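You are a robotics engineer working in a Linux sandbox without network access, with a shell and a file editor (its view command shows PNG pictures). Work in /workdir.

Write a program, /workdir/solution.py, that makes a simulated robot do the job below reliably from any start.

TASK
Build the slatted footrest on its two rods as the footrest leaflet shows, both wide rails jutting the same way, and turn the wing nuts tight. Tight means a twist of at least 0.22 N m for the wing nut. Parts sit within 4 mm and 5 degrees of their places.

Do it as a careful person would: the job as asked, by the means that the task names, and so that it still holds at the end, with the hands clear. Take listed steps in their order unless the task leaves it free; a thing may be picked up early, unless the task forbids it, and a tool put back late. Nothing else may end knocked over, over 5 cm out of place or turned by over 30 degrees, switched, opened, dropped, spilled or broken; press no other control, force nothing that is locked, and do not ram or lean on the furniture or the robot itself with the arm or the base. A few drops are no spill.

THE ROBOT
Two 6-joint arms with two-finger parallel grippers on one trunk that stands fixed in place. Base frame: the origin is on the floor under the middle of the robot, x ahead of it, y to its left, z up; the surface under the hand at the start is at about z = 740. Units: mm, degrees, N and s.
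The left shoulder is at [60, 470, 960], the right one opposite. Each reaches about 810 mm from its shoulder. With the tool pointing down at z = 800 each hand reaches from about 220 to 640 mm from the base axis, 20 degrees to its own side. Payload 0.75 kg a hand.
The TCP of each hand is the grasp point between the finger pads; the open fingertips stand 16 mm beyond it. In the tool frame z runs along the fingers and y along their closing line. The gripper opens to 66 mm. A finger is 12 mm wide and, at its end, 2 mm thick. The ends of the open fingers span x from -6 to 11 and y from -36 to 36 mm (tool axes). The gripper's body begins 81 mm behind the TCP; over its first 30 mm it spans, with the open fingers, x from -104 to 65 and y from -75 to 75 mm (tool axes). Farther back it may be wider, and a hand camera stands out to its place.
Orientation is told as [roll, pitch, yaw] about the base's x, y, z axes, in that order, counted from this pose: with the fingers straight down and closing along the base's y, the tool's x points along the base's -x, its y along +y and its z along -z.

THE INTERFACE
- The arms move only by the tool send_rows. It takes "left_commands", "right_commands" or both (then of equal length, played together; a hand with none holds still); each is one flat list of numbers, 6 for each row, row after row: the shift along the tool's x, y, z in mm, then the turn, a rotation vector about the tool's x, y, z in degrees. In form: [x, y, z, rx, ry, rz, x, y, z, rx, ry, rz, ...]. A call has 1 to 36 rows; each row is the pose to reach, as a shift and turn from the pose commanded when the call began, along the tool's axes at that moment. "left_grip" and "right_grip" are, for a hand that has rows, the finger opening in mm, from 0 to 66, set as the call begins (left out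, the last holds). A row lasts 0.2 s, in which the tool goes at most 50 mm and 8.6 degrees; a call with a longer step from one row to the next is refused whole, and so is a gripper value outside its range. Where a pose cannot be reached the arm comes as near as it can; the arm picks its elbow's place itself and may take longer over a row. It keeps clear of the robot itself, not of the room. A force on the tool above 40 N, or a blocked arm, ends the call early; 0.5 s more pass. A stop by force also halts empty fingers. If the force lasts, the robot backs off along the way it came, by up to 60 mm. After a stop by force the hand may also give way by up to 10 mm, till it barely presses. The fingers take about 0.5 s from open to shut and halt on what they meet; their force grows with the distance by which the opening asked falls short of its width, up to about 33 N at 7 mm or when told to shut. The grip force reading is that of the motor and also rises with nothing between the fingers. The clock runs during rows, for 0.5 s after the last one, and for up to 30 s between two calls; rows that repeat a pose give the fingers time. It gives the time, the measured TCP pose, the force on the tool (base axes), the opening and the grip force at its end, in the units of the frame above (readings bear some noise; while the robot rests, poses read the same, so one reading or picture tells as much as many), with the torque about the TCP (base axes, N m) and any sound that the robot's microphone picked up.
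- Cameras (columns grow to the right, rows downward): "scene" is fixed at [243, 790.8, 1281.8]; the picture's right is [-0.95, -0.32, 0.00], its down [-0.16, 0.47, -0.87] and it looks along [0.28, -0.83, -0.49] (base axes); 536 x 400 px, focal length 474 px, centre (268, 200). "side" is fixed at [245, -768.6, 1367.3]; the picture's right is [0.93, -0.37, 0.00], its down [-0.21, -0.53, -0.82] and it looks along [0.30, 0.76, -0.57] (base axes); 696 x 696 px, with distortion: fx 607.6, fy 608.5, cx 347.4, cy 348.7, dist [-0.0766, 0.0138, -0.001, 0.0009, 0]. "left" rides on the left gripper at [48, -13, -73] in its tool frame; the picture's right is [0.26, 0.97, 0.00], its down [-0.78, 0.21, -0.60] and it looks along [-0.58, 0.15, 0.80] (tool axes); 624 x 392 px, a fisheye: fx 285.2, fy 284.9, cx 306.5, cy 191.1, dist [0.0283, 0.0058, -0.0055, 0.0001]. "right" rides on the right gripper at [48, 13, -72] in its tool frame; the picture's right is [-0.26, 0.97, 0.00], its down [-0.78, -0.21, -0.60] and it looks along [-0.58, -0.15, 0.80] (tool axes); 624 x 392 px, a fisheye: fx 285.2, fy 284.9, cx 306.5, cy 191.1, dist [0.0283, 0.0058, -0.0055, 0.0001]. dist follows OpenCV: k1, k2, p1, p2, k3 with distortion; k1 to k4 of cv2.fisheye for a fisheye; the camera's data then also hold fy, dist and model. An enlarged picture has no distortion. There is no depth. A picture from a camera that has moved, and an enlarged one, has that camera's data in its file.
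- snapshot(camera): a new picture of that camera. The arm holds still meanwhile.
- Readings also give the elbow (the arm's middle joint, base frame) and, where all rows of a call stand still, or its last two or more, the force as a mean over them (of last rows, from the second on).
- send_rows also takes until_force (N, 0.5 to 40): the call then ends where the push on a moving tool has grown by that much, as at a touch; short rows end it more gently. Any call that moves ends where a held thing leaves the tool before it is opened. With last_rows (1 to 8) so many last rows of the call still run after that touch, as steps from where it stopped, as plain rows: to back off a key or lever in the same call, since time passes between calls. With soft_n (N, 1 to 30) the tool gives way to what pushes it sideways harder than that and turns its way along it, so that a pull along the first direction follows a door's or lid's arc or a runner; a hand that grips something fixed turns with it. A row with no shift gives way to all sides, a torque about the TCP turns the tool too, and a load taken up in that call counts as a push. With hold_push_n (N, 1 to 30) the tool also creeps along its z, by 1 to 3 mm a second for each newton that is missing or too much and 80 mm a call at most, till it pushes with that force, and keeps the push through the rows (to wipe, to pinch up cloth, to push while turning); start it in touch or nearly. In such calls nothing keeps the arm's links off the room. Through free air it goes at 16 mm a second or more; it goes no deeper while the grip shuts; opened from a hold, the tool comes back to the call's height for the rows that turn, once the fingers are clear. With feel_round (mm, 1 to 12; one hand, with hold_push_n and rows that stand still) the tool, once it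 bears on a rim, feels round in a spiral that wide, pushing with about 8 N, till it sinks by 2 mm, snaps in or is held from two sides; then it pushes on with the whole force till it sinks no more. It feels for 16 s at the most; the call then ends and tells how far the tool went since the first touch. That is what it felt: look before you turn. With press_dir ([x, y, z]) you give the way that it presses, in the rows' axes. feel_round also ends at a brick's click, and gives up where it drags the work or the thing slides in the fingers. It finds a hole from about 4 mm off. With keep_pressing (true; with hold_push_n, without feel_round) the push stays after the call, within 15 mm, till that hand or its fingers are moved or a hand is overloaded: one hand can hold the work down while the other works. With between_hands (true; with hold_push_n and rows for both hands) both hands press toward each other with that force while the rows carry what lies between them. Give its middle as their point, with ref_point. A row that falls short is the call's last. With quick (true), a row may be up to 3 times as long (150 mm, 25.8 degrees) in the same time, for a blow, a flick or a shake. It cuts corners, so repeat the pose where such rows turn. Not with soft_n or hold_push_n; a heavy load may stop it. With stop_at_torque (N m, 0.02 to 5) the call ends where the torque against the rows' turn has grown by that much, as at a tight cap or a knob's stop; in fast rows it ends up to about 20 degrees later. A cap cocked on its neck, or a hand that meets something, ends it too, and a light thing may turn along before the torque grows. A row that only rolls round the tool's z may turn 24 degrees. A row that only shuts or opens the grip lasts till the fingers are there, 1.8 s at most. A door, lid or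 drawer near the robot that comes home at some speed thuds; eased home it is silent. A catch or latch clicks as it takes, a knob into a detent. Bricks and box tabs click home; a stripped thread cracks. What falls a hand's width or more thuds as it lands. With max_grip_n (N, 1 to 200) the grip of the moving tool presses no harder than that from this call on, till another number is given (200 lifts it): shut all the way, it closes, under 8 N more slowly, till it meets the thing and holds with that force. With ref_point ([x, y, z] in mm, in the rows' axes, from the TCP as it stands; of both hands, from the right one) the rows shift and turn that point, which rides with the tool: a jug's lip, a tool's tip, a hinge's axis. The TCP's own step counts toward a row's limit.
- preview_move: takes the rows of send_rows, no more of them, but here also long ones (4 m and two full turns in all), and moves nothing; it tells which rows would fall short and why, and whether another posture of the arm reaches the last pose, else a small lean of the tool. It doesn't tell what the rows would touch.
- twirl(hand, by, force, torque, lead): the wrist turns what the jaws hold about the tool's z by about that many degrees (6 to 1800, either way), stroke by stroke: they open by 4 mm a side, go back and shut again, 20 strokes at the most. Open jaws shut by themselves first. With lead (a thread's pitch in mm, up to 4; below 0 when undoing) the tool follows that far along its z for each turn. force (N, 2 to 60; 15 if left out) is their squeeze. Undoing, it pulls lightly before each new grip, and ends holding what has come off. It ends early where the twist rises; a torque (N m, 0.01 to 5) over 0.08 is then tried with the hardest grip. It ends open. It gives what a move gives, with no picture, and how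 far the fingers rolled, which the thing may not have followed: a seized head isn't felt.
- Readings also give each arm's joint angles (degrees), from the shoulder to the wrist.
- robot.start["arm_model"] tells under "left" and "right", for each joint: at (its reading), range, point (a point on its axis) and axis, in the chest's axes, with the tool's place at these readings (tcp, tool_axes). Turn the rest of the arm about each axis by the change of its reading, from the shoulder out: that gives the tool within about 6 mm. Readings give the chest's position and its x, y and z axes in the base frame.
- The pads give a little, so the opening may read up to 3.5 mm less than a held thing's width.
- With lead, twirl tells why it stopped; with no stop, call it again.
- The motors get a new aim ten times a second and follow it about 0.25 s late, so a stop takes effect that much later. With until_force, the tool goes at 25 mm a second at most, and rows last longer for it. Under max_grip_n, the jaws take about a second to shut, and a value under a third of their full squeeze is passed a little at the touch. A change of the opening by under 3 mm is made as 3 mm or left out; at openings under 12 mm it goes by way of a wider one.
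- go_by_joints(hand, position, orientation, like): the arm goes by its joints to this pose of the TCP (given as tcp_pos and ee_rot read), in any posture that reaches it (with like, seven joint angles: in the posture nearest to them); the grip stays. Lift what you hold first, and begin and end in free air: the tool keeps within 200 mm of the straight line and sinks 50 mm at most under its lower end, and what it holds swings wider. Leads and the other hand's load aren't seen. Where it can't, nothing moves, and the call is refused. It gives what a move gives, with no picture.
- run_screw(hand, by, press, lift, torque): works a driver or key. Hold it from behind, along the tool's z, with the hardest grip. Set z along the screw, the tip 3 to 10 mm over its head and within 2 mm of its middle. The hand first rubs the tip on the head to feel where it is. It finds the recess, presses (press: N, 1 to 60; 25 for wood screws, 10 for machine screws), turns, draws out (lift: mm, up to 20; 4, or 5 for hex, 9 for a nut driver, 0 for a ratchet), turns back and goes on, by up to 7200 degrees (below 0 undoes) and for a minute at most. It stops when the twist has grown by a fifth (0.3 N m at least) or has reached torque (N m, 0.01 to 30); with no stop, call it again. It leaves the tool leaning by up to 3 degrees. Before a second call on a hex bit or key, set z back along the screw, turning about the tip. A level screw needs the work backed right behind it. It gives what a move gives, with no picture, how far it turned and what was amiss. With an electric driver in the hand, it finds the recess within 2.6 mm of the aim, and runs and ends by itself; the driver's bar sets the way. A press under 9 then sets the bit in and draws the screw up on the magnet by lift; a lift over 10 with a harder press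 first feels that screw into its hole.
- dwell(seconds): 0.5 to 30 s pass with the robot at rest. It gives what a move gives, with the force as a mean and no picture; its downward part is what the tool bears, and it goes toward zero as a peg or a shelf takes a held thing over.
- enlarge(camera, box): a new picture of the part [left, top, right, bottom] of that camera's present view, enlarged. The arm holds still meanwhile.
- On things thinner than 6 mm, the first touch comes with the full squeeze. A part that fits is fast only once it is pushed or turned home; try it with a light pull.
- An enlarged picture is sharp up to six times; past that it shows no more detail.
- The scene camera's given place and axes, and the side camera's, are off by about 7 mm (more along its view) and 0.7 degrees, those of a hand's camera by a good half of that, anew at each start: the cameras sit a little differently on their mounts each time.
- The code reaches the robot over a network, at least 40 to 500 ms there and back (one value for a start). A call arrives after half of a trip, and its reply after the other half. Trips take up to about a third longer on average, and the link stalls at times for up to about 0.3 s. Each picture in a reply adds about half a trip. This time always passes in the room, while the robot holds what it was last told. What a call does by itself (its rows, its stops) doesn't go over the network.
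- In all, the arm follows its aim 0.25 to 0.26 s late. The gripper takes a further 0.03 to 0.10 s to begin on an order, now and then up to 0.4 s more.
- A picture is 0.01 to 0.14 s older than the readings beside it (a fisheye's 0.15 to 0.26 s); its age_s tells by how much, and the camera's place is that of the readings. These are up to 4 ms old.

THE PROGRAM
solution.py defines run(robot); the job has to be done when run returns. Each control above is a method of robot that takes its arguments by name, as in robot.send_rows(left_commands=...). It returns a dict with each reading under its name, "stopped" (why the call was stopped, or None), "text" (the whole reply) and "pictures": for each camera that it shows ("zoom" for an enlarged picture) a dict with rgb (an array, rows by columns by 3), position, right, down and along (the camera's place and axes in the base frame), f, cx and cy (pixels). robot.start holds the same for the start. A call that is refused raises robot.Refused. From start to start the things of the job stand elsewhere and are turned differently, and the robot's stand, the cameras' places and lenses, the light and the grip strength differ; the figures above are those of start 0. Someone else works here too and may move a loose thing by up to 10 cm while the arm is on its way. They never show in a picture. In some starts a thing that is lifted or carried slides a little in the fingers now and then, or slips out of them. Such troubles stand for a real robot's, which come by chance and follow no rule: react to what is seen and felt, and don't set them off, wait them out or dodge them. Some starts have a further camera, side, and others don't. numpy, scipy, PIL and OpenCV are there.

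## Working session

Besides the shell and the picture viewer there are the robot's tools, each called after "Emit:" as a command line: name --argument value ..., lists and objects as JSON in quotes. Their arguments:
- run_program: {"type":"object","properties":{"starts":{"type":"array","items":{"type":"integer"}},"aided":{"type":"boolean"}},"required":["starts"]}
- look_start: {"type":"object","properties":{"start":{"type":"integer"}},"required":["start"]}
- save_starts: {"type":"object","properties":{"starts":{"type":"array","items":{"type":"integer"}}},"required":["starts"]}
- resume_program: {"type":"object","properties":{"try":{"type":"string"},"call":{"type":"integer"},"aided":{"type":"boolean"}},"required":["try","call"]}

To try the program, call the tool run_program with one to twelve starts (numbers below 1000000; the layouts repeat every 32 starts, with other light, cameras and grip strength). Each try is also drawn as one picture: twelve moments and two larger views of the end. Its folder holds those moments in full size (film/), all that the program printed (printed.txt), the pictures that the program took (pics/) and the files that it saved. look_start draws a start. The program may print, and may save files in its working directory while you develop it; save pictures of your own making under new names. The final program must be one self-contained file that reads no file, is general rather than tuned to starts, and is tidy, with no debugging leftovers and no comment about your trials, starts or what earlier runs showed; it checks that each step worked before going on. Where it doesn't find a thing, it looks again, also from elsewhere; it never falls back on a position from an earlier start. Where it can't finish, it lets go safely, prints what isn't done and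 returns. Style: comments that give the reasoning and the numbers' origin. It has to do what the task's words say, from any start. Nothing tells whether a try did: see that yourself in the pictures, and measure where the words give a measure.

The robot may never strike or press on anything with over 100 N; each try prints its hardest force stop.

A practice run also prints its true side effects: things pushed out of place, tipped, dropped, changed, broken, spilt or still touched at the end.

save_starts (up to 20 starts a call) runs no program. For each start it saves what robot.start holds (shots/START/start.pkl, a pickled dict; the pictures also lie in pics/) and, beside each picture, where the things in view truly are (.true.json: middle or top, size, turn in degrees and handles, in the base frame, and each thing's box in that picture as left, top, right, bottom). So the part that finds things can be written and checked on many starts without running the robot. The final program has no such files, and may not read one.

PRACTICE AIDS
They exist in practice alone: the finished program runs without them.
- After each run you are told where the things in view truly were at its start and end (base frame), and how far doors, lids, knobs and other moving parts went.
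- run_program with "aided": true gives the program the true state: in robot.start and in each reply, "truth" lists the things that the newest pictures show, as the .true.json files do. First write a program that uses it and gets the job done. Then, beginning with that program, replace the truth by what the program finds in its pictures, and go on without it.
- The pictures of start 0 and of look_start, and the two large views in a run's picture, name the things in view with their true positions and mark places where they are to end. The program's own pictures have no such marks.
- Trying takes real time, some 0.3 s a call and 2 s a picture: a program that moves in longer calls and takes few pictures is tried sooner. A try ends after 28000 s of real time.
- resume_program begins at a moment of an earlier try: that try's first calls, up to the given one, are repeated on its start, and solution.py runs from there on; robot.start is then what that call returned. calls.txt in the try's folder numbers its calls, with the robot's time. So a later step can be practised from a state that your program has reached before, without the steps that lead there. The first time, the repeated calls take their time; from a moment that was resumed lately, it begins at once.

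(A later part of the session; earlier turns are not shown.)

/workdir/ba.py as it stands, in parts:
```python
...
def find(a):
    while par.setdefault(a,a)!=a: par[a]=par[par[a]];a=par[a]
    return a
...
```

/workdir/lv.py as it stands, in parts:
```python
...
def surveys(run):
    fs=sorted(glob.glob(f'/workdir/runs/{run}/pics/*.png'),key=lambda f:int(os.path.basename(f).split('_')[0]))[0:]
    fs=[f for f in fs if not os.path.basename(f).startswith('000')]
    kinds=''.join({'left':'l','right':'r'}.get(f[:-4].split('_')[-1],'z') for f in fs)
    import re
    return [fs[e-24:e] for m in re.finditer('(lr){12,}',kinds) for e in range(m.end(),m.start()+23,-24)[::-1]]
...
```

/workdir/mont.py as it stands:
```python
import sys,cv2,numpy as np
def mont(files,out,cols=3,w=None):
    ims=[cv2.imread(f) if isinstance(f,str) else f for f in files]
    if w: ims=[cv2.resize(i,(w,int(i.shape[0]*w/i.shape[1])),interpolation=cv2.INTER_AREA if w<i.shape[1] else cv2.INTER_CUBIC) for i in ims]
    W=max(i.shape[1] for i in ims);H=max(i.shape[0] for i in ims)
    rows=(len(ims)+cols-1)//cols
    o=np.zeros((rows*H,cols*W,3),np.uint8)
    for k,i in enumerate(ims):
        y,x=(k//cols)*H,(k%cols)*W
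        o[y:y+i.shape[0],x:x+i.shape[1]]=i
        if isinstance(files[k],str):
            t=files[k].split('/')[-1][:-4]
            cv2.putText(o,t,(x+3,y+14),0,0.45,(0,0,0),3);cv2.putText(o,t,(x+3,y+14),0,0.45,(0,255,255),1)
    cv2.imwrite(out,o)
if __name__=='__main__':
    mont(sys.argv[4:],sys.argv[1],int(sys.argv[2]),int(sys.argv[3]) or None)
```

View /workdir/v/m201.png

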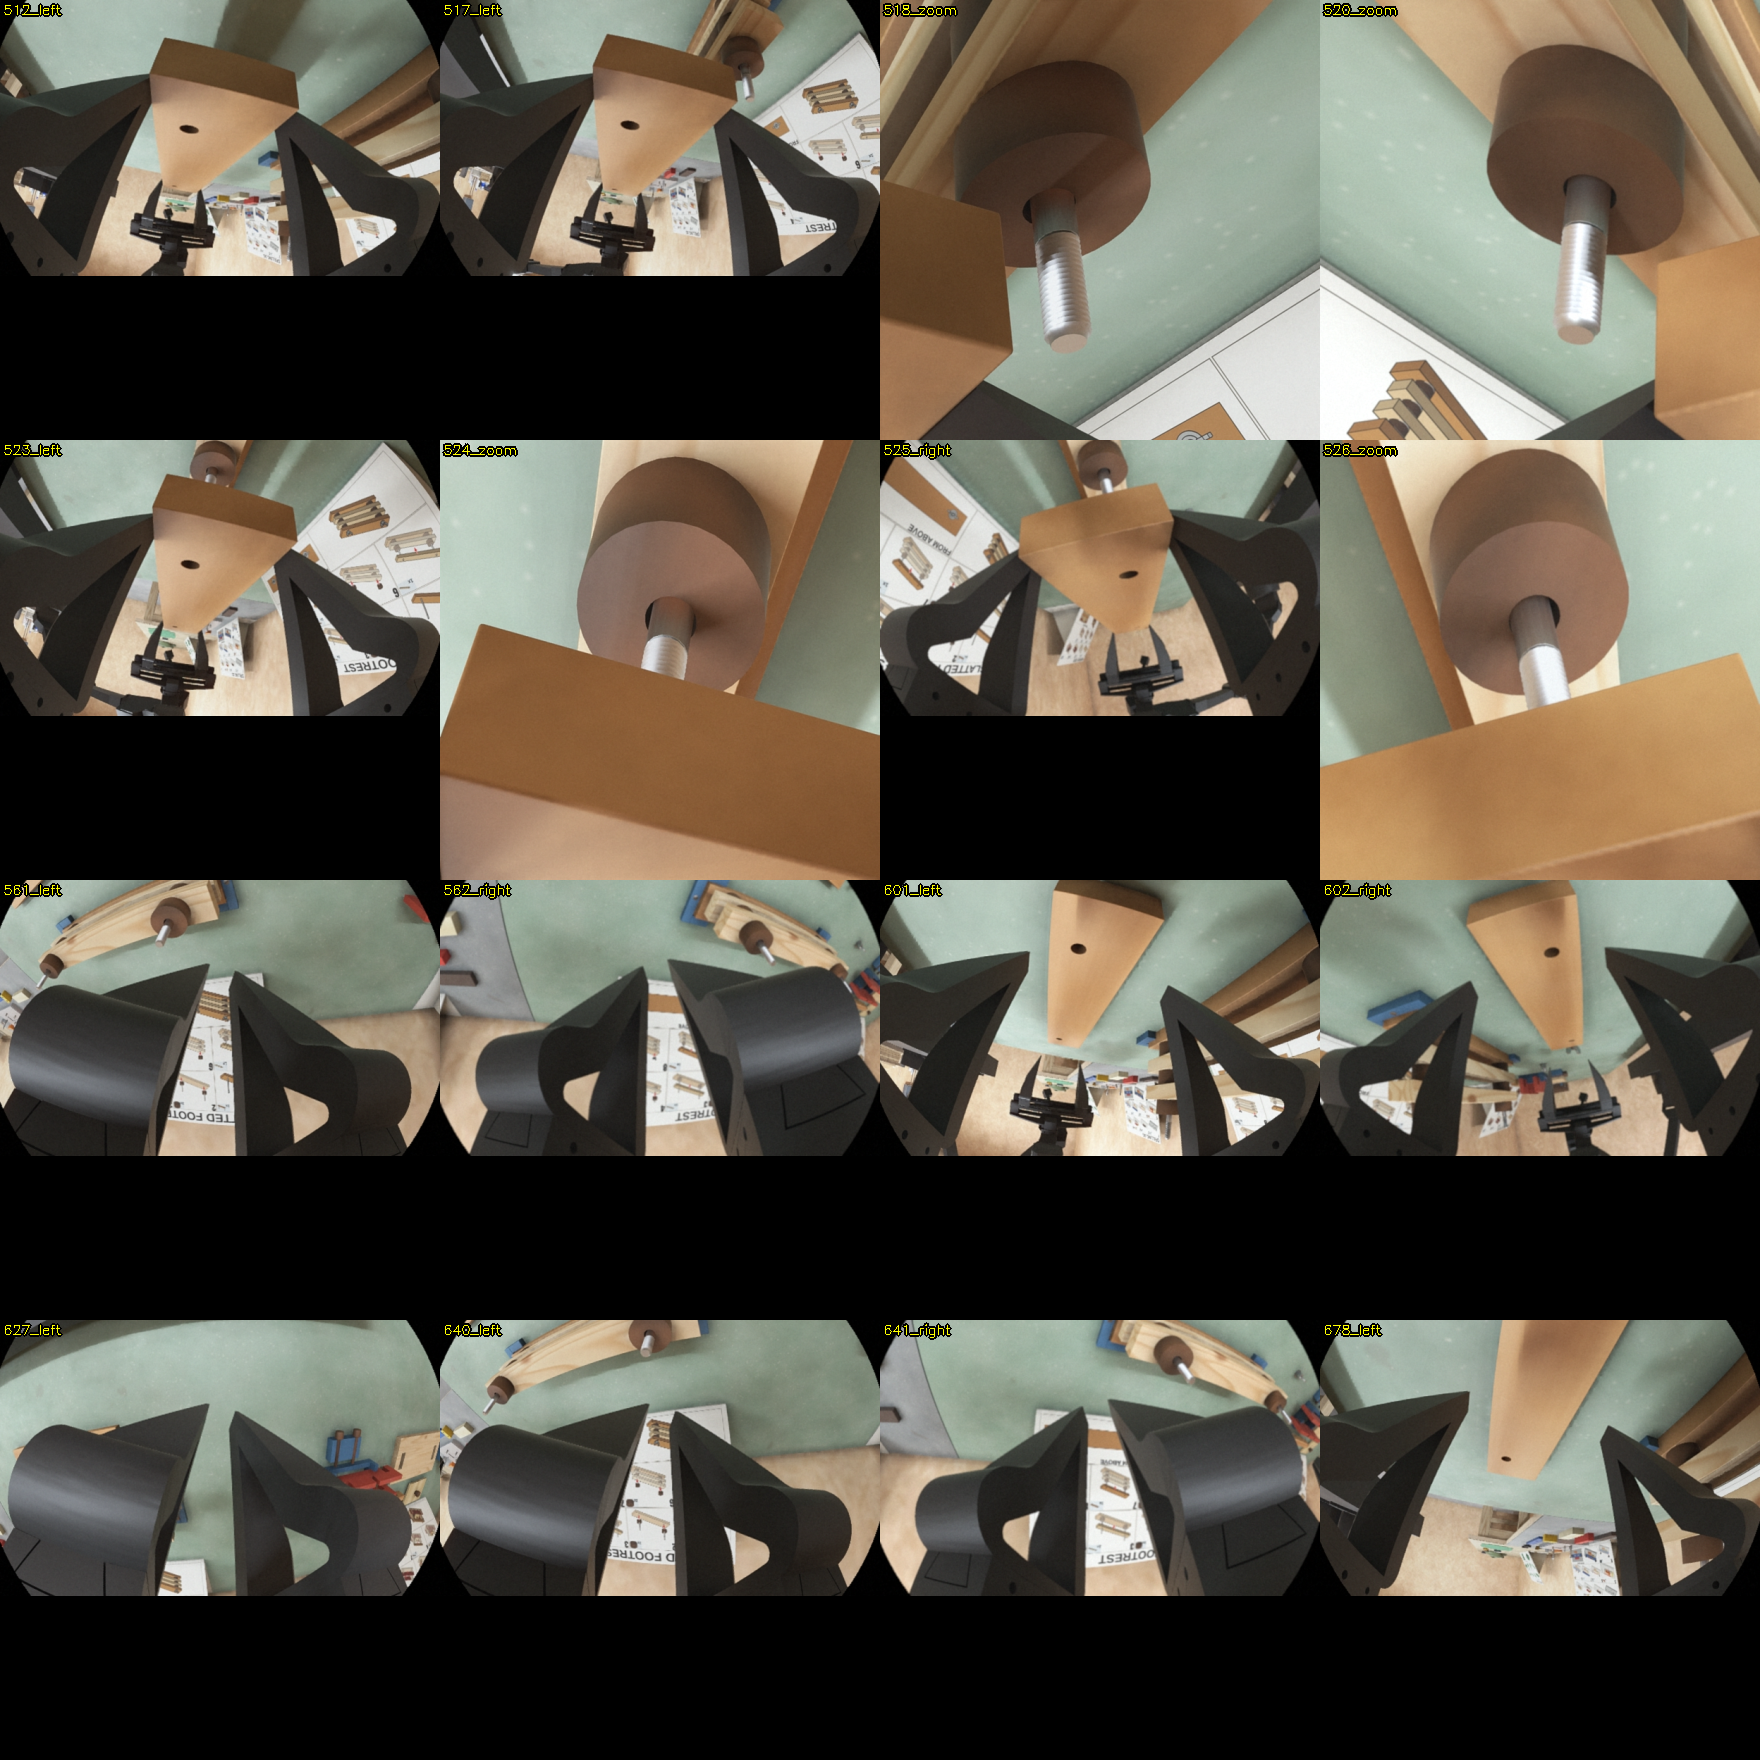

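Emit:
run_program --starts '[212,213,214,215,216,217,218,219,220,221,222,223]'

```text
start 212: the program ran to its end; ended at 1616 s after 1033 calls; force stops 0; side effects: none; picture: runs/048_start212/film.png
truly, at the start (base frame, mm): round spacer middle [468.0, 178.0, 750.0], turned 108.0 degrees; round spacer middle [400.0, 304.0, 750.0], turned 70.0 degrees; footrest slat middle [582.0, -185.0, 750.0], turned -180.0 degrees; round spacer middle [523.0, 251.0, 750.0], turned 122.0 degrees; round spacer middle [593.0, 360.0, 750.0], turned 90.0 degrees; footrest slat middle [566.0, -240.0, 750.0], turned 180.0 degrees; round spacer middle [662.0, 198.0, 750.0], turned 119.0 degrees; round spacer middle [689.0, 279.0, 750.0], turned 68.0 degrees; wide beech rail middle [493.0, -339.0, 750.0], turned 171.0 degrees; wing nut middle [417.0, 171.0, 752.0], turned 94.0 degrees; wing nut middle [478.0, 323.0, 752.0], turned 111.0 degrees; rail with two rods middle [557.0, 30.0, 817.0], turned -90.0 degrees; locking peg middle [469.0, 526.0, 760.0], turned 90.0 degrees
truly, at the end (base frame, mm): round spacer middle [548.0, -79.0, 850.0], turned 43.0 degrees; round spacer middle [548.0, 141.0, 850.0], turned 41.0 degrees; footrest slat middle [548.0, 30.0, 830.0], turned -90.0 degrees; round spacer middle [548.0, -79.0, 810.0], turned 88.0 degrees; round spacer middle [547.0, 140.0, 810.0], turned 79.0 degrees; footrest slat middle [548.0, 31.0, 790.0], turned -90.0 degrees; round spacer middle [548.0, 140.0, 770.0], turned 112.0 degrees; round spacer middle [547.0, -80.0, 770.0], turned 16.0 degrees; wide beech rail middle [557.0, 31.0, 870.0], turned -90.0 degrees; wing nut middle [548.0, 140.0, 892.0], turned 115.0 degrees; wing nut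 middle [548.0, -80.0, 892.0], turned -174.0 degrees; locking peg middle [469.0, 526.0, 760.0], turned 90.0 degrees; peg rest middle [472.0, 550.0, 750.0], turned -90.0 degrees; locking peg middle [469.0, 575.0, 760.0], turned 90.0 degrees; tote side middle [541.0, 580.0, 788.0], turned -90.0 degrees; short board stand middle [567.0, 580.0, 758.0], turned 0.0 degrees
The footrest is built and both wing nuts are tight.

start 213: the program ran to its end; ended at 1721 s after 1087 calls; force stops 0; side effects: none; picture: runs/048_start213/film.png
truly, at the start (base frame, mm): round spacer middle [488.0, 142.0, 750.0], turned 114.0 degrees; round spacer middle [440.0, 214.0, 750.0], turned 107.0 degrees; footrest slat middle [535.0, -194.0, 750.0], turned 178.0 degrees; round spacer middle [606.0, 234.0, 750.0], turned 75.0 degrees; round spacer middle [554.0, 316.0, 750.0], turned 110.0 degrees; footrest slat middle [534.0, -279.0, 750.0], turned -178.0 degrees; round spacer middle [681.0, 231.0, 750.0], turned 79.0 degrees; round spacer middle [623.0, 348.0, 750.0], turned 120.0 degrees; wide beech rail middle [611.0, -355.0, 750.0], turned -179.0 degrees; wing nut middle [386.0, 135.0, 752.0], turned 143.0 degrees; wing nut middle [342.0, 248.0, 752.0], turned 134.0 degrees; rail with two rods middle [557.0, 30.0, 817.0], turned -90.0 degrees; locking peg middle [469.0, 526.0, 760.0], turned 90.0 degrees
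truly, at the end (base frame, mm): round spacer middle [546.0, -79.0, 770.0], turned 83.0 degrees; round spacer middle [546.0, -79.0, 850.0], turned 64.0 degrees; footrest slat middle [548.0, 30.0, 790.0], turned -90.0 degrees; round spacer middle [548.0, 141.0, 770.0], turned 68.0 degrees; round spacer middle [548.0, 140.0, 850.0], turned 77.0 degrees; footrest slat middle [547.0, 31.0, 830.0], turned -90.0 degrees; round spacer middle [546.0, -78.0, 810.0], turned 27.0 degrees; round spacer middle [548.0, 141.0, 810.0], turned 99.0 degrees; wide beech rail middle [557.0, 30.0, 870.0], turned -90.0 degrees; wing nut middle [548.0, 141.0, 892.0], turned 119.0 degrees; wing nut middle [546.0, -79.0, 892.0], turned 37.0 degrees; locking peg middle [469.0, 526.0, 760.0], turned 90.0 degrees; peg rest middle [472.0, 550.0, 750.0], turned -90.0 degrees; locking peg middle [469.0, 574.0, 760.0], turned 90.0 degrees; tote side middle [541.0, 580.0, 788.0], turned -90.0 degrees; tote side middle [593.0, 580.0, 788.0], turned -90.0 degrees
Trouble: a move was stopped in row 5 (right hand): the held thing left the tool; the commanded pose is now the measured one
The footrest is built and both wing nuts are tight.

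start 214: the program ran to its end; ended at 1639 s after 1099 calls; force stops 0; side effects: none; picture: runs/048_start214/film.png
truly, at the start (base frame, mm): round spacer middle [535.0, 242.0, 750.0], turned 81.0 degrees; round spacer middle [493.0, 350.0, 750.0], turned 130.0 degrees; footrest slat middle [563.0, -196.0, 750.0], turned 179.0 degrees; round spacer middle [685.0, 175.0, 750.0], turned 78.0 degrees; round spacer middle [615.0, 289.0, 750.0], turned 99.0 degrees; footrest slat middle [533.0, -277.0, 750.0], turned -177.0 degrees; round spacer middle [686.0, 236.0, 750.0], turned 118.0 degrees; round spacer middle [709.0, 337.0, 750.0], turned 116.0 degrees; wide beech rail middle [519.0, -355.0, 750.0], turned 180.0 degrees; wing nut middle [445.0, 132.0, 752.0], turned 76.0 degrees; wing nut middle [453.0, 208.0, 752.0], turned 138.0 degrees; locking peg middle [469.0, 526.0, 760.0], turned 90.0 degrees; peg rest middle [472.0, 550.0, 750.0], turned -90.0 degrees; tote side middle [541.0, 580.0, 788.0], turned -90.0 degrees; locking peg middle [469.0, 574.0, 760.0], turned 90.0 degrees; tote side middle [593.0, 580.0, 788.0], turned -90.0 degrees
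truly, at the end (base frame, mm): round spacer middle [547.0, 140.0, 850.0], turned 77.0 degrees; round spacer middle [546.0, -79.0, 850.0], turned 90.0 degrees; footrest slat middle [547.0, 31.0, 790.0], turned -90.0 degrees; round spacer middle [546.0, -79.0, 810.0], turned 39.0 degrees; round spacer middle [546.0, -79.0, 770.0], turned 45.0 degrees; footrest slat middle [547.0, 31.0, 830.0], turned -90.0 degrees; round spacer middle [547.0, 140.0, 810.0], turned 122.0 degrees; round spacer middle [548.0, 140.0, 770.0], turned 95.0 degrees; wide beech rail middle [556.0, 31.0, 870.0], turned -90.0 degrees; wing nut middle [546.0, -79.0, 892.0], turned -147.0 degrees; wing nut middle [548.0, 141.0, 892.0], turned 107.0 degrees; locking peg middle [469.0, 526.0, 760.0], turned 90.0 degrees; peg rest middle [472.0, 550.0, 750.0], turned -90.0 degrees; locking peg middle [469.0, 574.0, 760.0], turned 90.0 degrees; tote side middle [541.0, 580.0, 788.0], turned -90.0 degrees; tote side middle [593.0, 580.0, 788.0], turned -90.0 degrees
Gripping the nut anew: a move was stopped in row 2 (left hand): the held thing left the tool; the commanded pose is now the measured one
Gripping the nut anew: the jaws shut to 18.9 mm on the wing nut
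Gripping the nut anew: a move was stopped in row 1 (right hand): the held thing left the tool; the commanded pose is now the measured one
The footrest is built and both wing nuts are tight.

start 215: the program ran to its end; ended at 1962 s after 1052 calls; force stops 0; side effects: none; picture: runs/048_start215/film.png
truly, at the start (base frame, mm): round spacer middle [474.0, 214.0, 750.0], turned 116.0 degrees; round spacer middle [528.0, 362.0, 750.0], turned 99.0 degrees; footrest slat middle [524.0, -184.0, 750.0], turned 175.0 degrees; round spacer middle [592.0, 252.0, 750.0], turned 103.0 degrees; round spacer middle [620.0, 330.0, 750.0], turned 94.0 degrees; footrest slat middle [582.0, -253.0, 750.0], turned 180.0 degrees; round spacer middle [662.0, 211.0, 750.0], turned 78.0 degrees; round spacer middle [681.0, 347.0, 750.0], turned 92.0 degrees; wide beech rail middle [582.0, -336.0, 750.0], turned -173.0 degrees; wing nut middle [404.0, 185.0, 752.0], turned 89.0 degrees; wing nut middle [342.0, 211.0, 752.0], turned 131.0 degrees; rail with two rods middle [557.0, 30.0, 817.0], turned -90.0 degrees; locking peg middle [469.0, 526.0, 760.0], turned 90.0 degrees
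truly, at the end (base frame, mm): round spacer middle [548.0, 140.0, 850.0], turned 121.0 degrees; round spacer middle [547.0, -79.0, 850.0], turned 44.0 degrees; footrest slat middle [548.0, 30.0, 790.0], turned -90.0 degrees; round spacer middle [548.0, -80.0, 770.0], turned 60.0 degrees; round spacer middle [548.0, 139.0, 810.0], turned 78.0 degrees; footrest slat middle [547.0, 30.0, 830.0], turned -90.0 degrees; round spacer middle [548.0, 140.0, 770.0], turned 76.0 degrees; round spacer middle [548.0, -79.0, 810.0], turned 63.0 degrees; wide beech rail middle [557.0, 30.0, 870.0], turned -90.0 degrees; wing nut middle [548.0, 140.0, 892.0], turned -57.0 degrees; wing nut middle [547.0, -80.0, 892.0], turned -175.0 degrees; locking peg middle [469.0, 526.0, 760.0], turned 90.0 degrees; locking peg middle [469.0, 574.0, 760.0], turned 90.0 degrees; peg rest middle [472.0, 550.0, 750.0], turned -90.0 degrees; tote side middle [541.0, 580.0, 788.0], turned -90.0 degrees; short board stand middle [567.0, 580.0, 758.0], turned 0.0 degrees
Gripping the nut anew: a move was stopped in row 1 (right hand): the held thing left the tool; the commanded pose is now the measured one
The footrest is built and both wing nuts are tight.

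start 216: the program ran to its end; ended at 1781 s after 1052 calls; force stops 0; side effects: none; picture: runs/048_start216/film.png
truly, at the start (base frame, mm): round spacer middle [454.0, 128.0, 750.0], turned 58.0 degrees; round spacer middle [444.0, 340.0, 750.0], turned 88.0 degrees; footrest slat middle [568.0, -176.0, 750.0], turned -173.0 degrees; round spacer middle [506.0, 279.0, 750.0], turned 73.0 degrees; round spacer middle [579.0, 291.0, 750.0], turned 127.0 degrees; footrest slat middle [505.0, -270.0, 750.0], turned 173.0 degrees; round spacer middle [637.0, 125.0, 750.0], turned 102.0 degrees; round spacer middle [746.0, 308.0, 750.0], turned 73.0 degrees; wide beech rail middle [588.0, -358.0, 750.0], turned 179.0 degrees; wing nut middle [467.0, 218.0, 752.0], turned 101.0 degrees; wing nut middle [359.0, 278.0, 752.0], turned 99.0 degrees; locking peg middle [469.0, 574.0, 760.0], turned 90.0 degrees; locking peg middle [469.0, 526.0, 760.0], turned 90.0 degrees; tote side middle [541.0, 580.0, 788.0], turned -90.0 degrees; peg rest middle [472.0, 550.0, 750.0], turned -90.0 degrees; tote side middle [593.0, 580.0, 788.0], turned -90.0 degrees
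truly, at the end (base frame, mm): round spacer middle [548.0, 140.0, 810.0], turned 62.0 degrees; round spacer middle [547.0, -78.0, 850.0], turned 59.0 degrees; footrest slat middle [547.0, 30.0, 790.0], turned -90.0 degrees; round spacer middle [548.0, 142.0, 850.0], turned 61.0 degrees; round spacer middle [547.0, -78.0, 770.0], turned 57.0 degrees; footrest slat middle [548.0, 31.0, 830.0], turned -90.0 degrees; round spacer middle [548.0, 140.0, 770.0], turned 100.0 degrees; round spacer middle [546.0, -78.0, 810.0], turned 15.0 degrees; wide beech rail middle [557.0, 31.0, 870.0], turned -90.0 degrees; wing nut middle [548.0, 141.0, 892.0], turned 110.0 degrees; wing nut middle [547.0, -79.0, 892.0], turned 171.0 degrees; locking peg middle [469.0, 526.0, 760.0], turned 90.0 degrees; peg rest middle [472.0, 550.0, 750.0], turned -90.0 degrees; locking peg middle [469.0, 574.0, 760.0], turned 90.0 degrees; tote side middle [541.0, 580.0, 788.0], turned -90.0 degrees; tote side middle [593.0, 580.0, 788.0], turned -90.0 degrees
The footrest is built and both wing nuts are tight.

start 217: the program ran to its end; ended at 1868 s after 1050 calls; force stops 0; side effects: none; picture: runs/048_start217/film.png
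truly, at the start (base frame, mm): round spacer middle [438.0, 228.0, 750.0], turned 92.0 degrees; round spacer middle [537.0, 247.0, 750.0], turned 100.0 degrees; footrest slat middle [557.0, -175.0, 750.0], turned -178.0 degrees; round spacer middle [711.0, 161.0, 750.0], turned 99.0 degrees; round spacer middle [649.0, 191.0, 750.0], turned 85.0 degrees; footrest slat middle [587.0, -241.0, 750.0], turned 177.0 degrees; round spacer middle [590.0, 309.0, 750.0], turned 95.0 degrees; round spacer middle [709.0, 281.0, 750.0], turned 66.0 degrees; wide beech rail middle [597.0, -340.0, 750.0], turned 170.0 degrees; wing nut middle [340.0, 143.0, 752.0], turned 150.0 degrees; wing nut middle [398.0, 295.0, 752.0], turned 96.0 degrees; locking peg middle [469.0, 574.0, 760.0], turned 90.0 degrees; tote side middle [541.0, 580.0, 788.0], turned -90.0 degrees; locking peg middle [469.0, 526.0, 760.0], turned 90.0 degrees; peg rest middle [472.0, 550.0, 750.0], turned -90.0 degrees; rail with two rods middle [557.0, 30.0, 817.0], turned -90.0 degrees
truly, at the end (base frame, mm): round spacer middle [548.0, -79.0, 850.0], turned 62.0 degrees; round spacer middle [547.0, -79.0, 810.0], turned 62.0 degrees; footrest slat middle [548.0, 31.0, 830.0], turned -90.0 degrees; round spacer middle [548.0, 141.0, 850.0], turned 91.0 degrees; round spacer middle [548.0, 141.0, 770.0], turned 79.0 degrees; footrest slat middle [548.0, 31.0, 790.0], turned -90.0 degrees; round spacer middle [548.0, 142.0, 810.0], turned 79.0 degrees; round spacer middle [547.0, -79.0, 770.0], turned 15.0 degrees; wide beech rail middle [558.0, 31.0, 870.0], turned -90.0 degrees; wing nut middle [548.0, 141.0, 892.0], turned 111.0 degrees; wing nut middle [548.0, -79.0, 892.0], turned 170.0 degrees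; locking peg middle [469.0, 526.0, 760.0], turned 90.0 degrees; peg rest middle [472.0, 550.0, 750.0], turned -90.0 degrees; locking peg middle [469.0, 574.0, 760.0], turned 90.0 degrees; tote side middle [541.0, 580.0, 788.0], turned -90.0 degrees; tote side middle [593.0, 580.0, 788.0], turned -90.0 degrees
Gripping the nut anew: a move was stopped in row 3 (left hand): the held thing left the tool; the commanded pose is now the measured one
The footrest is built and both wing nuts are tight.

start 218: the program ran to its end; ended at 2025 s after 1097 calls; force stops 0; side effects: none; picture: runs/048_start218/film.png
truly, at the start (base frame, mm): round spacer middle [414.0, 185.0, 750.0], turned 109.0 degrees; round spacer middle [502.0, 283.0, 750.0], turned 85.0 degrees; footrest slat middle [539.0, -172.0, 750.0], turned 175.0 degrees; round spacer middle [684.0, 113.0, 750.0], turned 58.0 degrees; round spacer middle [528.0, 355.0, 750.0], turned 73.0 degrees; footrest slat middle [653.0, -267.0, 750.0], turned 174.0 degrees; round spacer middle [683.0, 203.0, 750.0], turned 86.0 degrees; round spacer middle [636.0, 296.0, 750.0], turned 119.0 degrees; wide beech rail middle [563.0, -353.0, 750.0], turned 179.0 degrees; wing nut middle [356.0, 193.0, 752.0], turned 103.0 degrees; wing nut middle [474.0, 346.0, 752.0], turned 82.0 degrees; rail with two rods middle [557.0, 30.0, 817.0], turned -90.0 degrees; locking peg middle [469.0, 526.0, 760.0], turned 90.0 degrees; peg rest middle [472.0, 550.0, 750.0], turned -90.0 degrees
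truly, at the end (base frame, mm): round spacer middle [546.0, -79.0, 850.0], turned 90.0 degrees; round spacer middle [547.0, 140.0, 850.0], turned 78.0 degrees; footrest slat middle [547.0, 31.0, 830.0], turned -90.0 degrees; round spacer middle [548.0, 141.0, 770.0], turned 55.0 degrees; round spacer middle [546.0, -80.0, 810.0], turned 16.0 degrees; footrest slat middle [546.0, 30.0, 790.0], turned -90.0 degrees; round spacer middle [546.0, -78.0, 770.0], turned 54.0 degrees; round spacer middle [547.0, 140.0, 810.0], turned 105.0 degrees; wide beech rail middle [556.0, 31.0, 870.0], turned -90.0 degrees; wing nut middle [548.0, 141.0, 892.0], turned 93.0 degrees; wing nut middle [546.0, -79.0, 892.0], turned 10.0 degrees; locking peg middle [469.0, 526.0, 760.0], turned 90.0 degrees; peg rest middle [472.0, 550.0, 750.0], turned -90.0 degrees; locking peg middle [469.0, 574.0, 760.0], turned 90.0 degrees; tote side middle [541.0, 580.0, 788.0], turned -90.0 degrees; tote side middle [593.0, 580.0, 788.0], turned -90.0 degrees
Gripping the nut anew: a move was stopped in row 2 (left hand): the held thing left the tool; the commanded pose is now the measured one
Gripping the nut anew: the jaws shut to 19.0 mm on the wing nut
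The footrest is built and both wing nuts are tight.

start 219: the program ran to its end; ended at 1672 s after 1070 calls; force stops 0; side effects: none; picture: runs/048_start219/film.png
truly, at the start (base frame, mm): round spacer middle [651.0, 150.0, 750.0], turned 67.0 degrees; round spacer middle [472.0, 306.0, 750.0], turned 95.0 degrees; footrest slat middle [527.0, -182.0, 750.0], turned -175.0 degrees; round spacer middle [532.0, 278.0, 750.0], turned 90.0 degrees; round spacer middle [596.0, 332.0, 750.0], turned 101.0 degrees; footrest slat middle [582.0, -253.0, 750.0], turned 180.0 degrees; round spacer middle [639.0, 253.0, 750.0], turned 76.0 degrees; round spacer middle [676.0, 352.0, 750.0], turned 107.0 degrees; wide beech rail middle [471.0, -344.0, 750.0], turned -174.0 degrees; wing nut middle [423.0, 206.0, 752.0], turned 97.0 degrees; wing nut middle [529.0, 383.0, 752.0], turned 146.0 degrees; rail with two rods middle [557.0, 30.0, 817.0], turned -90.0 degrees; locking peg middle [469.0, 526.0, 760.0], turned 90.0 degrees; peg rest middle [472.0, 550.0, 750.0], turned -90.0 degrees
truly, at the end (base frame, mm): round spacer middle [548.0, 140.0, 770.0], turned 55.0 degrees; round spacer middle [547.0, -79.0, 850.0], turned 45.0 degrees; footrest slat middle [548.0, 31.0, 830.0], turned -90.0 degrees; round spacer middle [548.0, 141.0, 850.0], turned 79.0 degrees; round spacer middle [547.0, -78.0, 810.0], turned 43.0 degrees; footrest slat middle [548.0, 31.0, 790.0], turned -90.0 degrees; round spacer middle [547.0, 141.0, 810.0], turned 77.0 degrees; round spacer middle [547.0, -79.0, 770.0], turned 46.0 degrees; wide beech rail middle [557.0, 31.0, 870.0], turned -90.0 degrees; wing nut middle [547.0, -79.0, 892.0], turned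 -6.0 degrees; wing nut middle [548.0, 141.0, 892.0], turned 109.0 degrees; locking peg middle [469.0, 526.0, 760.0], turned 90.0 degrees; peg rest middle [472.0, 550.0, 750.0], turned -90.0 degrees; locking peg middle [469.0, 574.0, 760.0], turned 90.0 degrees; tote side middle [541.0, 580.0, 788.0], turned -90.0 degrees; tote side middle [593.0, 580.0, 788.0], turned -90.0 degrees
The footrest is built and both wing nuts are tight.

start 220: the program ran to its end; ended at 1707 s after 1002 calls; force stops 0; side effects: none; picture: runs/048_start220/film.png
truly, at the start (base frame, mm): round spacer middle [537.0, 251.0, 750.0], turned 119.0 degrees; round spacer middle [539.0, 317.0, 750.0], turned 72.0 degrees; footrest slat middle [530.0, -178.0, 750.0], turned 177.0 degrees; round spacer middle [672.0, 149.0, 750.0], turned 97.0 degrees; round spacer middle [601.0, 344.0, 750.0], turned 99.0 degrees; footrest slat middle [520.0, -271.0, 750.0], turned -178.0 degrees; round spacer middle [653.0, 206.0, 750.0], turned 78.0 degrees; round spacer middle [620.0, 271.0, 750.0], turned 64.0 degrees; wide beech rail middle [535.0, -352.0, 750.0], turned 178.0 degrees; wing nut middle [339.0, 155.0, 752.0], turned 80.0 degrees; wing nut middle [365.0, 259.0, 752.0], turned 106.0 degrees; locking peg middle [469.0, 574.0, 760.0], turned 90.0 degrees; peg rest middle [472.0, 550.0, 750.0], turned -90.0 degrees; locking peg middle [469.0, 526.0, 760.0], turned 90.0 degrees; tote side middle [541.0, 580.0, 788.0], turned -90.0 degrees; short board stand middle [567.0, 580.0, 758.0], turned 0.0 degrees
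truly, at the end (base frame, mm): round spacer middle [549.0, 141.0, 810.0], turned 77.0 degrees; round spacer middle [547.0, -79.0, 850.0], turned 16.0 degrees; footrest slat middle [548.0, 31.0, 830.0], turned -90.0 degrees; round spacer middle [548.0, 140.0, 770.0], turned 123.0 degrees; round spacer middle [547.0, -78.0, 810.0], turned 39.0 degrees; footrest slat middle [547.0, 31.0, 790.0], turned -90.0 degrees; round spacer middle [547.0, -79.0, 770.0], turned 38.0 degrees; round spacer middle [548.0, 141.0, 850.0], turned 51.0 degrees; wide beech rail middle [558.0, 31.0, 870.0], turned -90.0 degrees; wing nut middle [547.0, -79.0, 892.0], turned 8.0 degrees; wing nut middle [548.0, 141.0, 892.0], turned 111.0 degrees; locking peg middle [469.0, 526.0, 760.0], turned 90.0 degrees; locking peg middle [469.0, 574.0, 760.0], turned 90.0 degrees; peg rest middle [472.0, 550.0, 750.0], turned -90.0 degrees; tote side middle [541.0, 580.0, 788.0], turned -90.0 degrees; short board stand middle [567.0, 580.0, 758.0], turned 0.0 degrees
The footrest is built and both wing nuts are tight.

start 221: the program ran to its end; ended at 1980 s after 1078 calls; force stops 0; side effects: none; picture: runs/048_start221/film.png
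truly, at the start (base frame, mm): round spacer middle [643.0, 165.0, 750.0], turned 77.0 degrees; round spacer middle [521.0, 324.0, 750.0], turned 86.0 degrees; footrest slat middle [572.0, -185.0, 750.0], turned 176.0 degrees; round spacer middle [518.0, 265.0, 750.0], turned 108.0 degrees; round spacer middle [582.0, 305.0, 750.0], turned 110.0 degrees; footrest slat middle [611.0, -267.0, 750.0], turned 176.0 degrees; round spacer middle [640.0, 245.0, 750.0], turned 81.0 degrees; round spacer middle [703.0, 287.0, 750.0], turned 67.0 degrees; wide beech rail middle [577.0, -357.0, 750.0], turned -178.0 degrees; wing nut middle [345.0, 204.0, 752.0], turned 108.0 degrees; wing nut middle [430.0, 268.0, 752.0], turned 78.0 degrees; rail with two rods middle [557.0, 30.0, 817.0], turned -90.0 degrees; locking peg middle [469.0, 526.0, 760.0], turned 90.0 degrees
truly, at the end (base frame, mm): round spacer middle [548.0, 139.0, 770.0], turned 58.0 degrees; round spacer middle [547.0, 139.0, 850.0], turned 93.0 degrees; footrest slat middle [547.0, 29.0, 790.0], turned -91.0 degrees; round spacer middle [545.0, -81.0, 850.0], turned 60.0 degrees; round spacer middle [546.0, -80.0, 810.0], turned 44.0 degrees; footrest slat middle [547.0, 30.0, 830.0], turned -90.0 degrees; round spacer middle [545.0, -81.0, 770.0], turned 38.0 degrees; round spacer middle [548.0, 140.0, 810.0], turned 49.0 degrees; wide beech rail middle [556.0, 29.0, 870.0], turned -91.0 degrees; wing nut middle [548.0, 140.0, 892.0], turned 107.0 degrees; wing nut middle [546.0, -80.0, 892.0], turned 2.0 degrees; locking peg middle [469.0, 526.0, 760.0], turned 90.0 degrees; peg rest middle [472.0, 550.0, 750.0], turned -90.0 degrees; locking peg middle [469.0, 574.0, 760.0], turned 90.0 degrees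; tote side middle [541.0, 580.0, 788.0], turned -90.0 degrees; tote side middle [593.0, 580.0, 788.0], turned -90.0 degrees
Gripping the nut anew: the jaws shut to 19.0 mm on the wing nut
The footrest is built and both wing nuts are tight.

start 222: the program ran to its end; ended at 1667 s after 1082 calls; force stops 0; side effects: none; picture: runs/048_start222/film.png
truly, at the start (base frame, mm): round spacer middle [659.0, 121.0, 750.0], turned 56.0 degrees; round spacer middle [403.0, 296.0, 750.0], turned 89.0 degrees; footrest slat middle [458.0, -186.0, 750.0], turned 175.0 degrees; round spacer middle [599.0, 235.0, 750.0], turned 77.0 degrees; round spacer middle [541.0, 353.0, 750.0], turned 72.0 degrees; footrest slat middle [582.0, -253.0, 750.0], turned 180.0 degrees; round spacer middle [683.0, 206.0, 750.0], turned 90.0 degrees; round spacer middle [599.0, 313.0, 750.0], turned 88.0 degrees; wide beech rail middle [631.0, -347.0, 750.0], turned 174.0 degrees; wing nut middle [425.0, 141.0, 752.0], turned 83.0 degrees; wing nut middle [482.0, 246.0, 752.0], turned 96.0 degrees; locking peg middle [469.0, 526.0, 760.0], turned 90.0 degrees; peg rest middle [472.0, 550.0, 750.0], turned -90.0 degrees; tote side middle [541.0, 580.0, 788.0], turned -90.0 degrees; locking peg middle [469.0, 574.0, 760.0], turned 90.0 degrees; tote side middle [593.0, 580.0, 788.0], turned -90.0 degrees
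truly, at the end (base frame, mm): round spacer middle [548.0, 140.0, 770.0], turned 53.0 degrees; round spacer middle [546.0, -79.0, 850.0], turned 63.0 degrees; footrest slat middle [547.0, 31.0, 790.0], turned -90.0 degrees; round spacer middle [547.0, -79.0, 770.0], turned 30.0 degrees; round spacer middle [548.0, 140.0, 850.0], turned 54.0 degrees; footrest slat middle [547.0, 31.0, 830.0], turned -90.0 degrees; round spacer middle [548.0, 141.0, 810.0], turned 79.0 degrees; round spacer middle [547.0, -79.0, 810.0], turned 43.0 degrees; wide beech rail middle [557.0, 31.0, 870.0], turned -90.0 degrees; wing nut middle [548.0, 141.0, 892.0], turned 110.0 degrees; wing nut middle [546.0, -79.0, 892.0], turned 32.0 degrees; locking peg middle [469.0, 526.0, 760.0], turned 90.0 degrees; peg rest middle [472.0, 550.0, 750.0], turned -90.0 degrees; locking peg middle [469.0, 574.0, 760.0], turned 90.0 degrees; tote side middle [541.0, 580.0, 788.0], turned -90.0 degrees; tote side middle [593.0, 580.0, 788.0], turned -90.0 degrees
Gripping the nut anew: the jaws shut to 18.9 mm on the wing nut
Gripping the nut anew: the jaws shut to 0.0 mm on the wing nut
The footrest is built and both wing nuts are tight.

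start 223: the program ran to its end; ended at 1638 s after 1108 calls; force stops 0; side effects: none; picture: runs/048_start223/film.png
truly, at the start (base frame, mm): round spacer middle [489.0, 258.0, 750.0], turned 74.0 degrees; round spacer middle [528.0, 335.0, 750.0], turned 97.0 degrees; footrest slat middle [549.0, -187.0, 750.0], turned 177.0 degrees; round spacer middle [648.0, 148.0, 750.0], turned 58.0 degrees; round spacer middle [600.0, 247.0, 750.0], turned 87.0 degrees; footrest slat middle [597.0, -249.0, 750.0], turned -180.0 degrees; round spacer middle [676.0, 237.0, 750.0], turned 66.0 degrees; round spacer middle [630.0, 370.0, 750.0], turned 52.0 degrees; wide beech rail middle [562.0, -346.0, 750.0], turned 172.0 degrees; wing nut middle [404.0, 131.0, 752.0], turned 80.0 degrees; wing nut middle [468.0, 339.0, 752.0], turned 106.0 degrees; rail with two rods middle [557.0, 30.0, 817.0], turned -90.0 degrees; locking peg middle [469.0, 575.0, 760.0], turned 90.0 degrees; tote side middle [541.0, 580.0, 788.0], turned -90.0 degrees; locking peg middle [469.0, 526.0, 760.0], turned 90.0 degrees; peg rest middle [472.0, 550.0, 750.0], turned -90.0 degrees
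truly, at the end (base frame, mm): round spacer middle [547.0, -80.0, 850.0], turned 34.0 degrees; round spacer middle [547.0, 140.0, 850.0], turned 78.0 degrees; footrest slat middle [547.0, 31.0, 790.0], turned -90.0 degrees; round spacer middle [548.0, 139.0, 770.0], turned 46.0 degrees; round spacer middle [547.0, -79.0, 770.0], turned 15.0 degrees; footrest slat middle [548.0, 30.0, 830.0], turned -90.0 degrees; round spacer middle [548.0, 140.0, 810.0], turned 54.0 degrees; round spacer middle [548.0, -80.0, 810.0], turned -3.0 degrees; wide beech rail middle [557.0, 30.0, 870.0], turned -90.0 degrees; wing nut middle [547.0, -80.0, 892.0], turned 26.0 degrees; wing nut middle [548.0, 140.0, 892.0], turned 101.0 degrees; locking peg middle [469.0, 526.0, 760.0], turned 90.0 degrees; peg rest middle [472.0, 550.0, 750.0], turned -90.0 degrees; locking peg middle [469.0, 575.0, 760.0], turned 90.0 degrees; tote side middle [541.0, 580.0, 788.0], turned -90.0 degrees; tote side middle [593.0, 580.0, 788.0], turned -90.0 degrees
Trouble: the spacer is not where it was seen
Gripping the nut anew: a move was stopped in row 1 (right hand): the held thing left the tool; the commanded pose is now the measured one
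The footrest is built and both wing nuts are tight.
```

```bash
cd /workdir; cat > /tmp/slip.py <<'EOF'
import glob,os,sys,subprocess
files=[]
for run in ('046_start204','048_start213','046_start208'):
    P=sorted(glob.glob(f'runs/{run}/pics/*.png'),key=lambda f:int(os.path.basename(f).split('_')[0]))
    k=[os.path.basename(f).split('_')[1][0] for f in P]
    s=''.join(k); i=s.find('lr'*12,30)
    print(run,[os.path.basename(f) for f in P[i-5:i+3]] if i>0 else 'no new survey')
    if i>0: files+=P[i-4:i-1]+[P[i+2+1],P[i+4+1]]
subprocess.run(['python3','mont.py','v/slip.png','5','380']+files)
EOF
python3 /tmp/slip.py; md5sum solution.py runs/048_start223/solution.py runs/046_start200/solution.py; cat runs/04[68]_*/printed.txt | sed -E 's/row [0-9]+ \((left|right) hand\)/row/; s/[0-9.]+ mm/N mm/' | cut -c1-90 | sort | uniq -c; grep -l "Gripping the nut anew" runs/04[68]_*/printed.txt | wc -l
```

```text
046_start204 ['484_zoom.png', '491_zoom.png', '496_right.png', '511_zoom.png', '515_zoom.png', '522_left.png', '523_right.png', '526_left.png']
048_start213 ['452_zoom.png', '459_zoom.png', '464_right.png', '481_zoom.png', '484_zoom.png', '491_left.png', '492_right.png', '495_left.png']
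046_start208 no new survey
f5ef133a8e17210571657b75e8ad7cb5  solution.py
f5ef133a8e17210571657b75e8ad7cb5  runs/048_start223/solution.py
f5ef133a8e17210571657b75e8ad7cb5  runs/046_start200/solution.py
     14 Gripping the nut anew: a move was stopped in row: the held thing left the tool; the comman
     17 Gripping the nut anew: the jaws shut to N mm on the wing nut
     24 The footrest is built and both wing nuts are tight.
      1 Trouble: a move was stopped in row: the force on the tool passed its limit at 40 N (the re
      2 Trouble: a move was stopped in row: the held thing left the tool; the commanded pose is no
      1 Trouble: the left rod is not where it was
      1 Trouble: the right hand did not get where it was sent
      4 Trouble: the spacer is not where it was seen
      1 Trouble: the wide rail is not where it was seen
      1 Trouble: the wing nut is not where it was seen
15
```

View /workdir/v/slip.png

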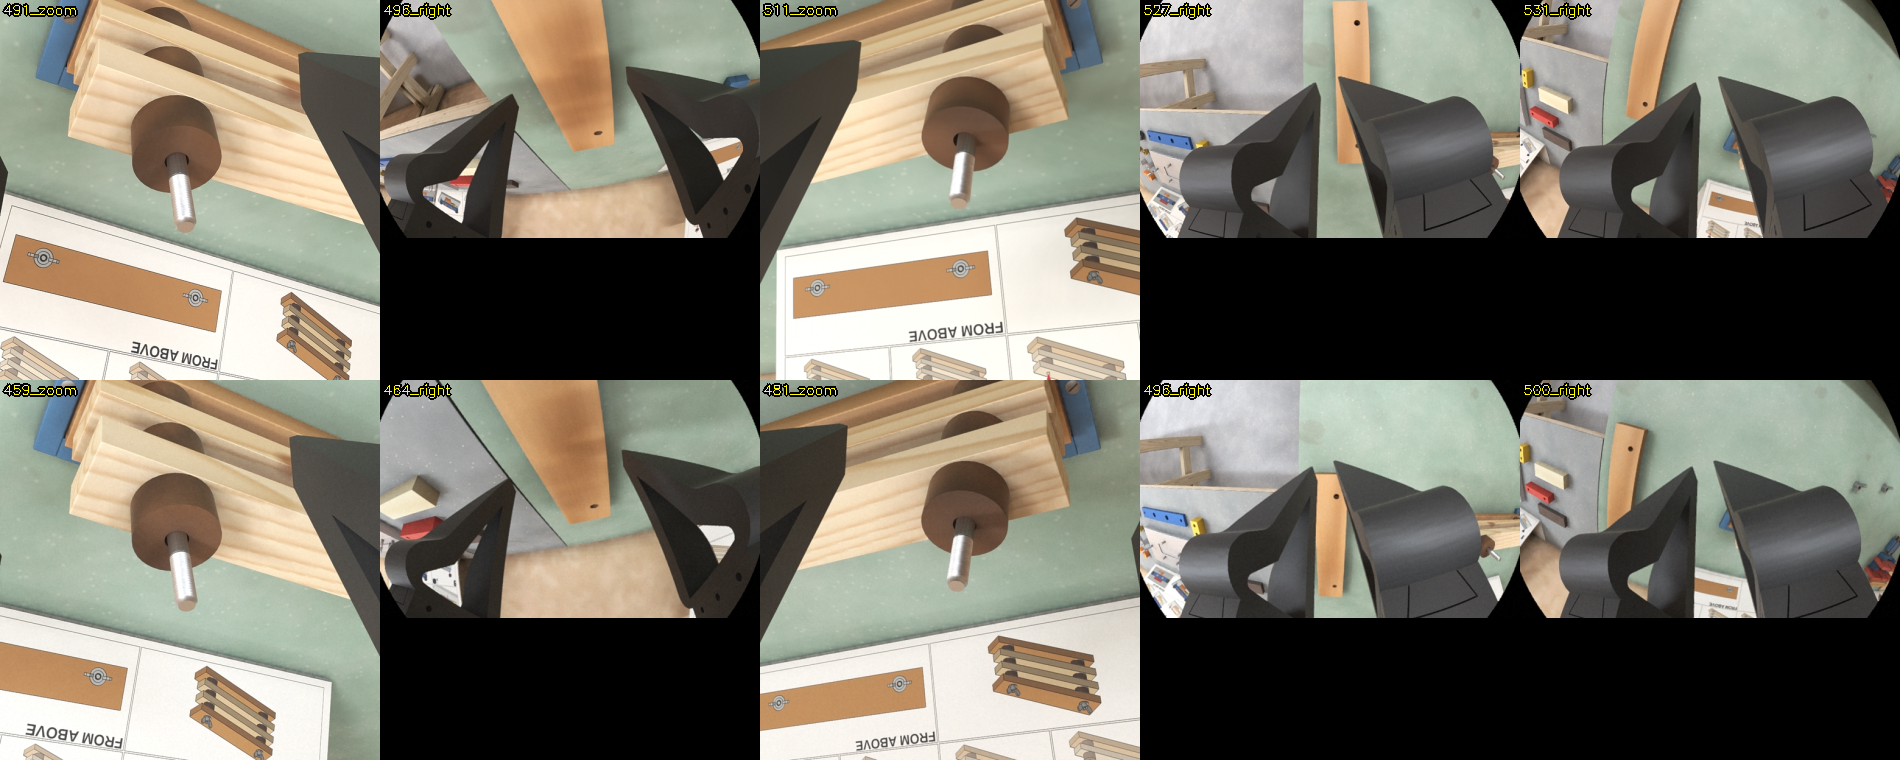

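View /workdir/runs/048_start213/film.png

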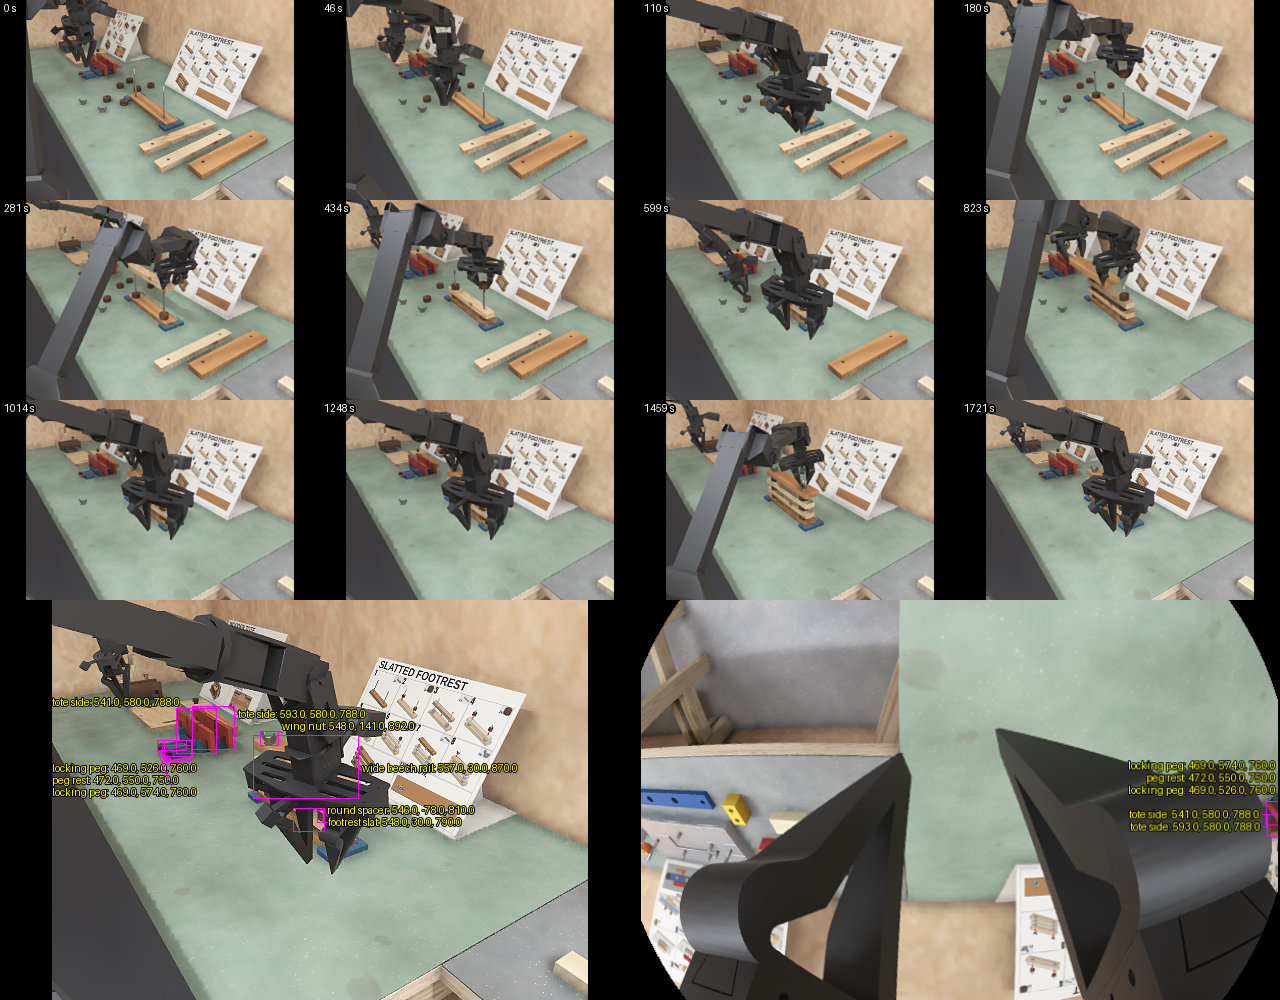

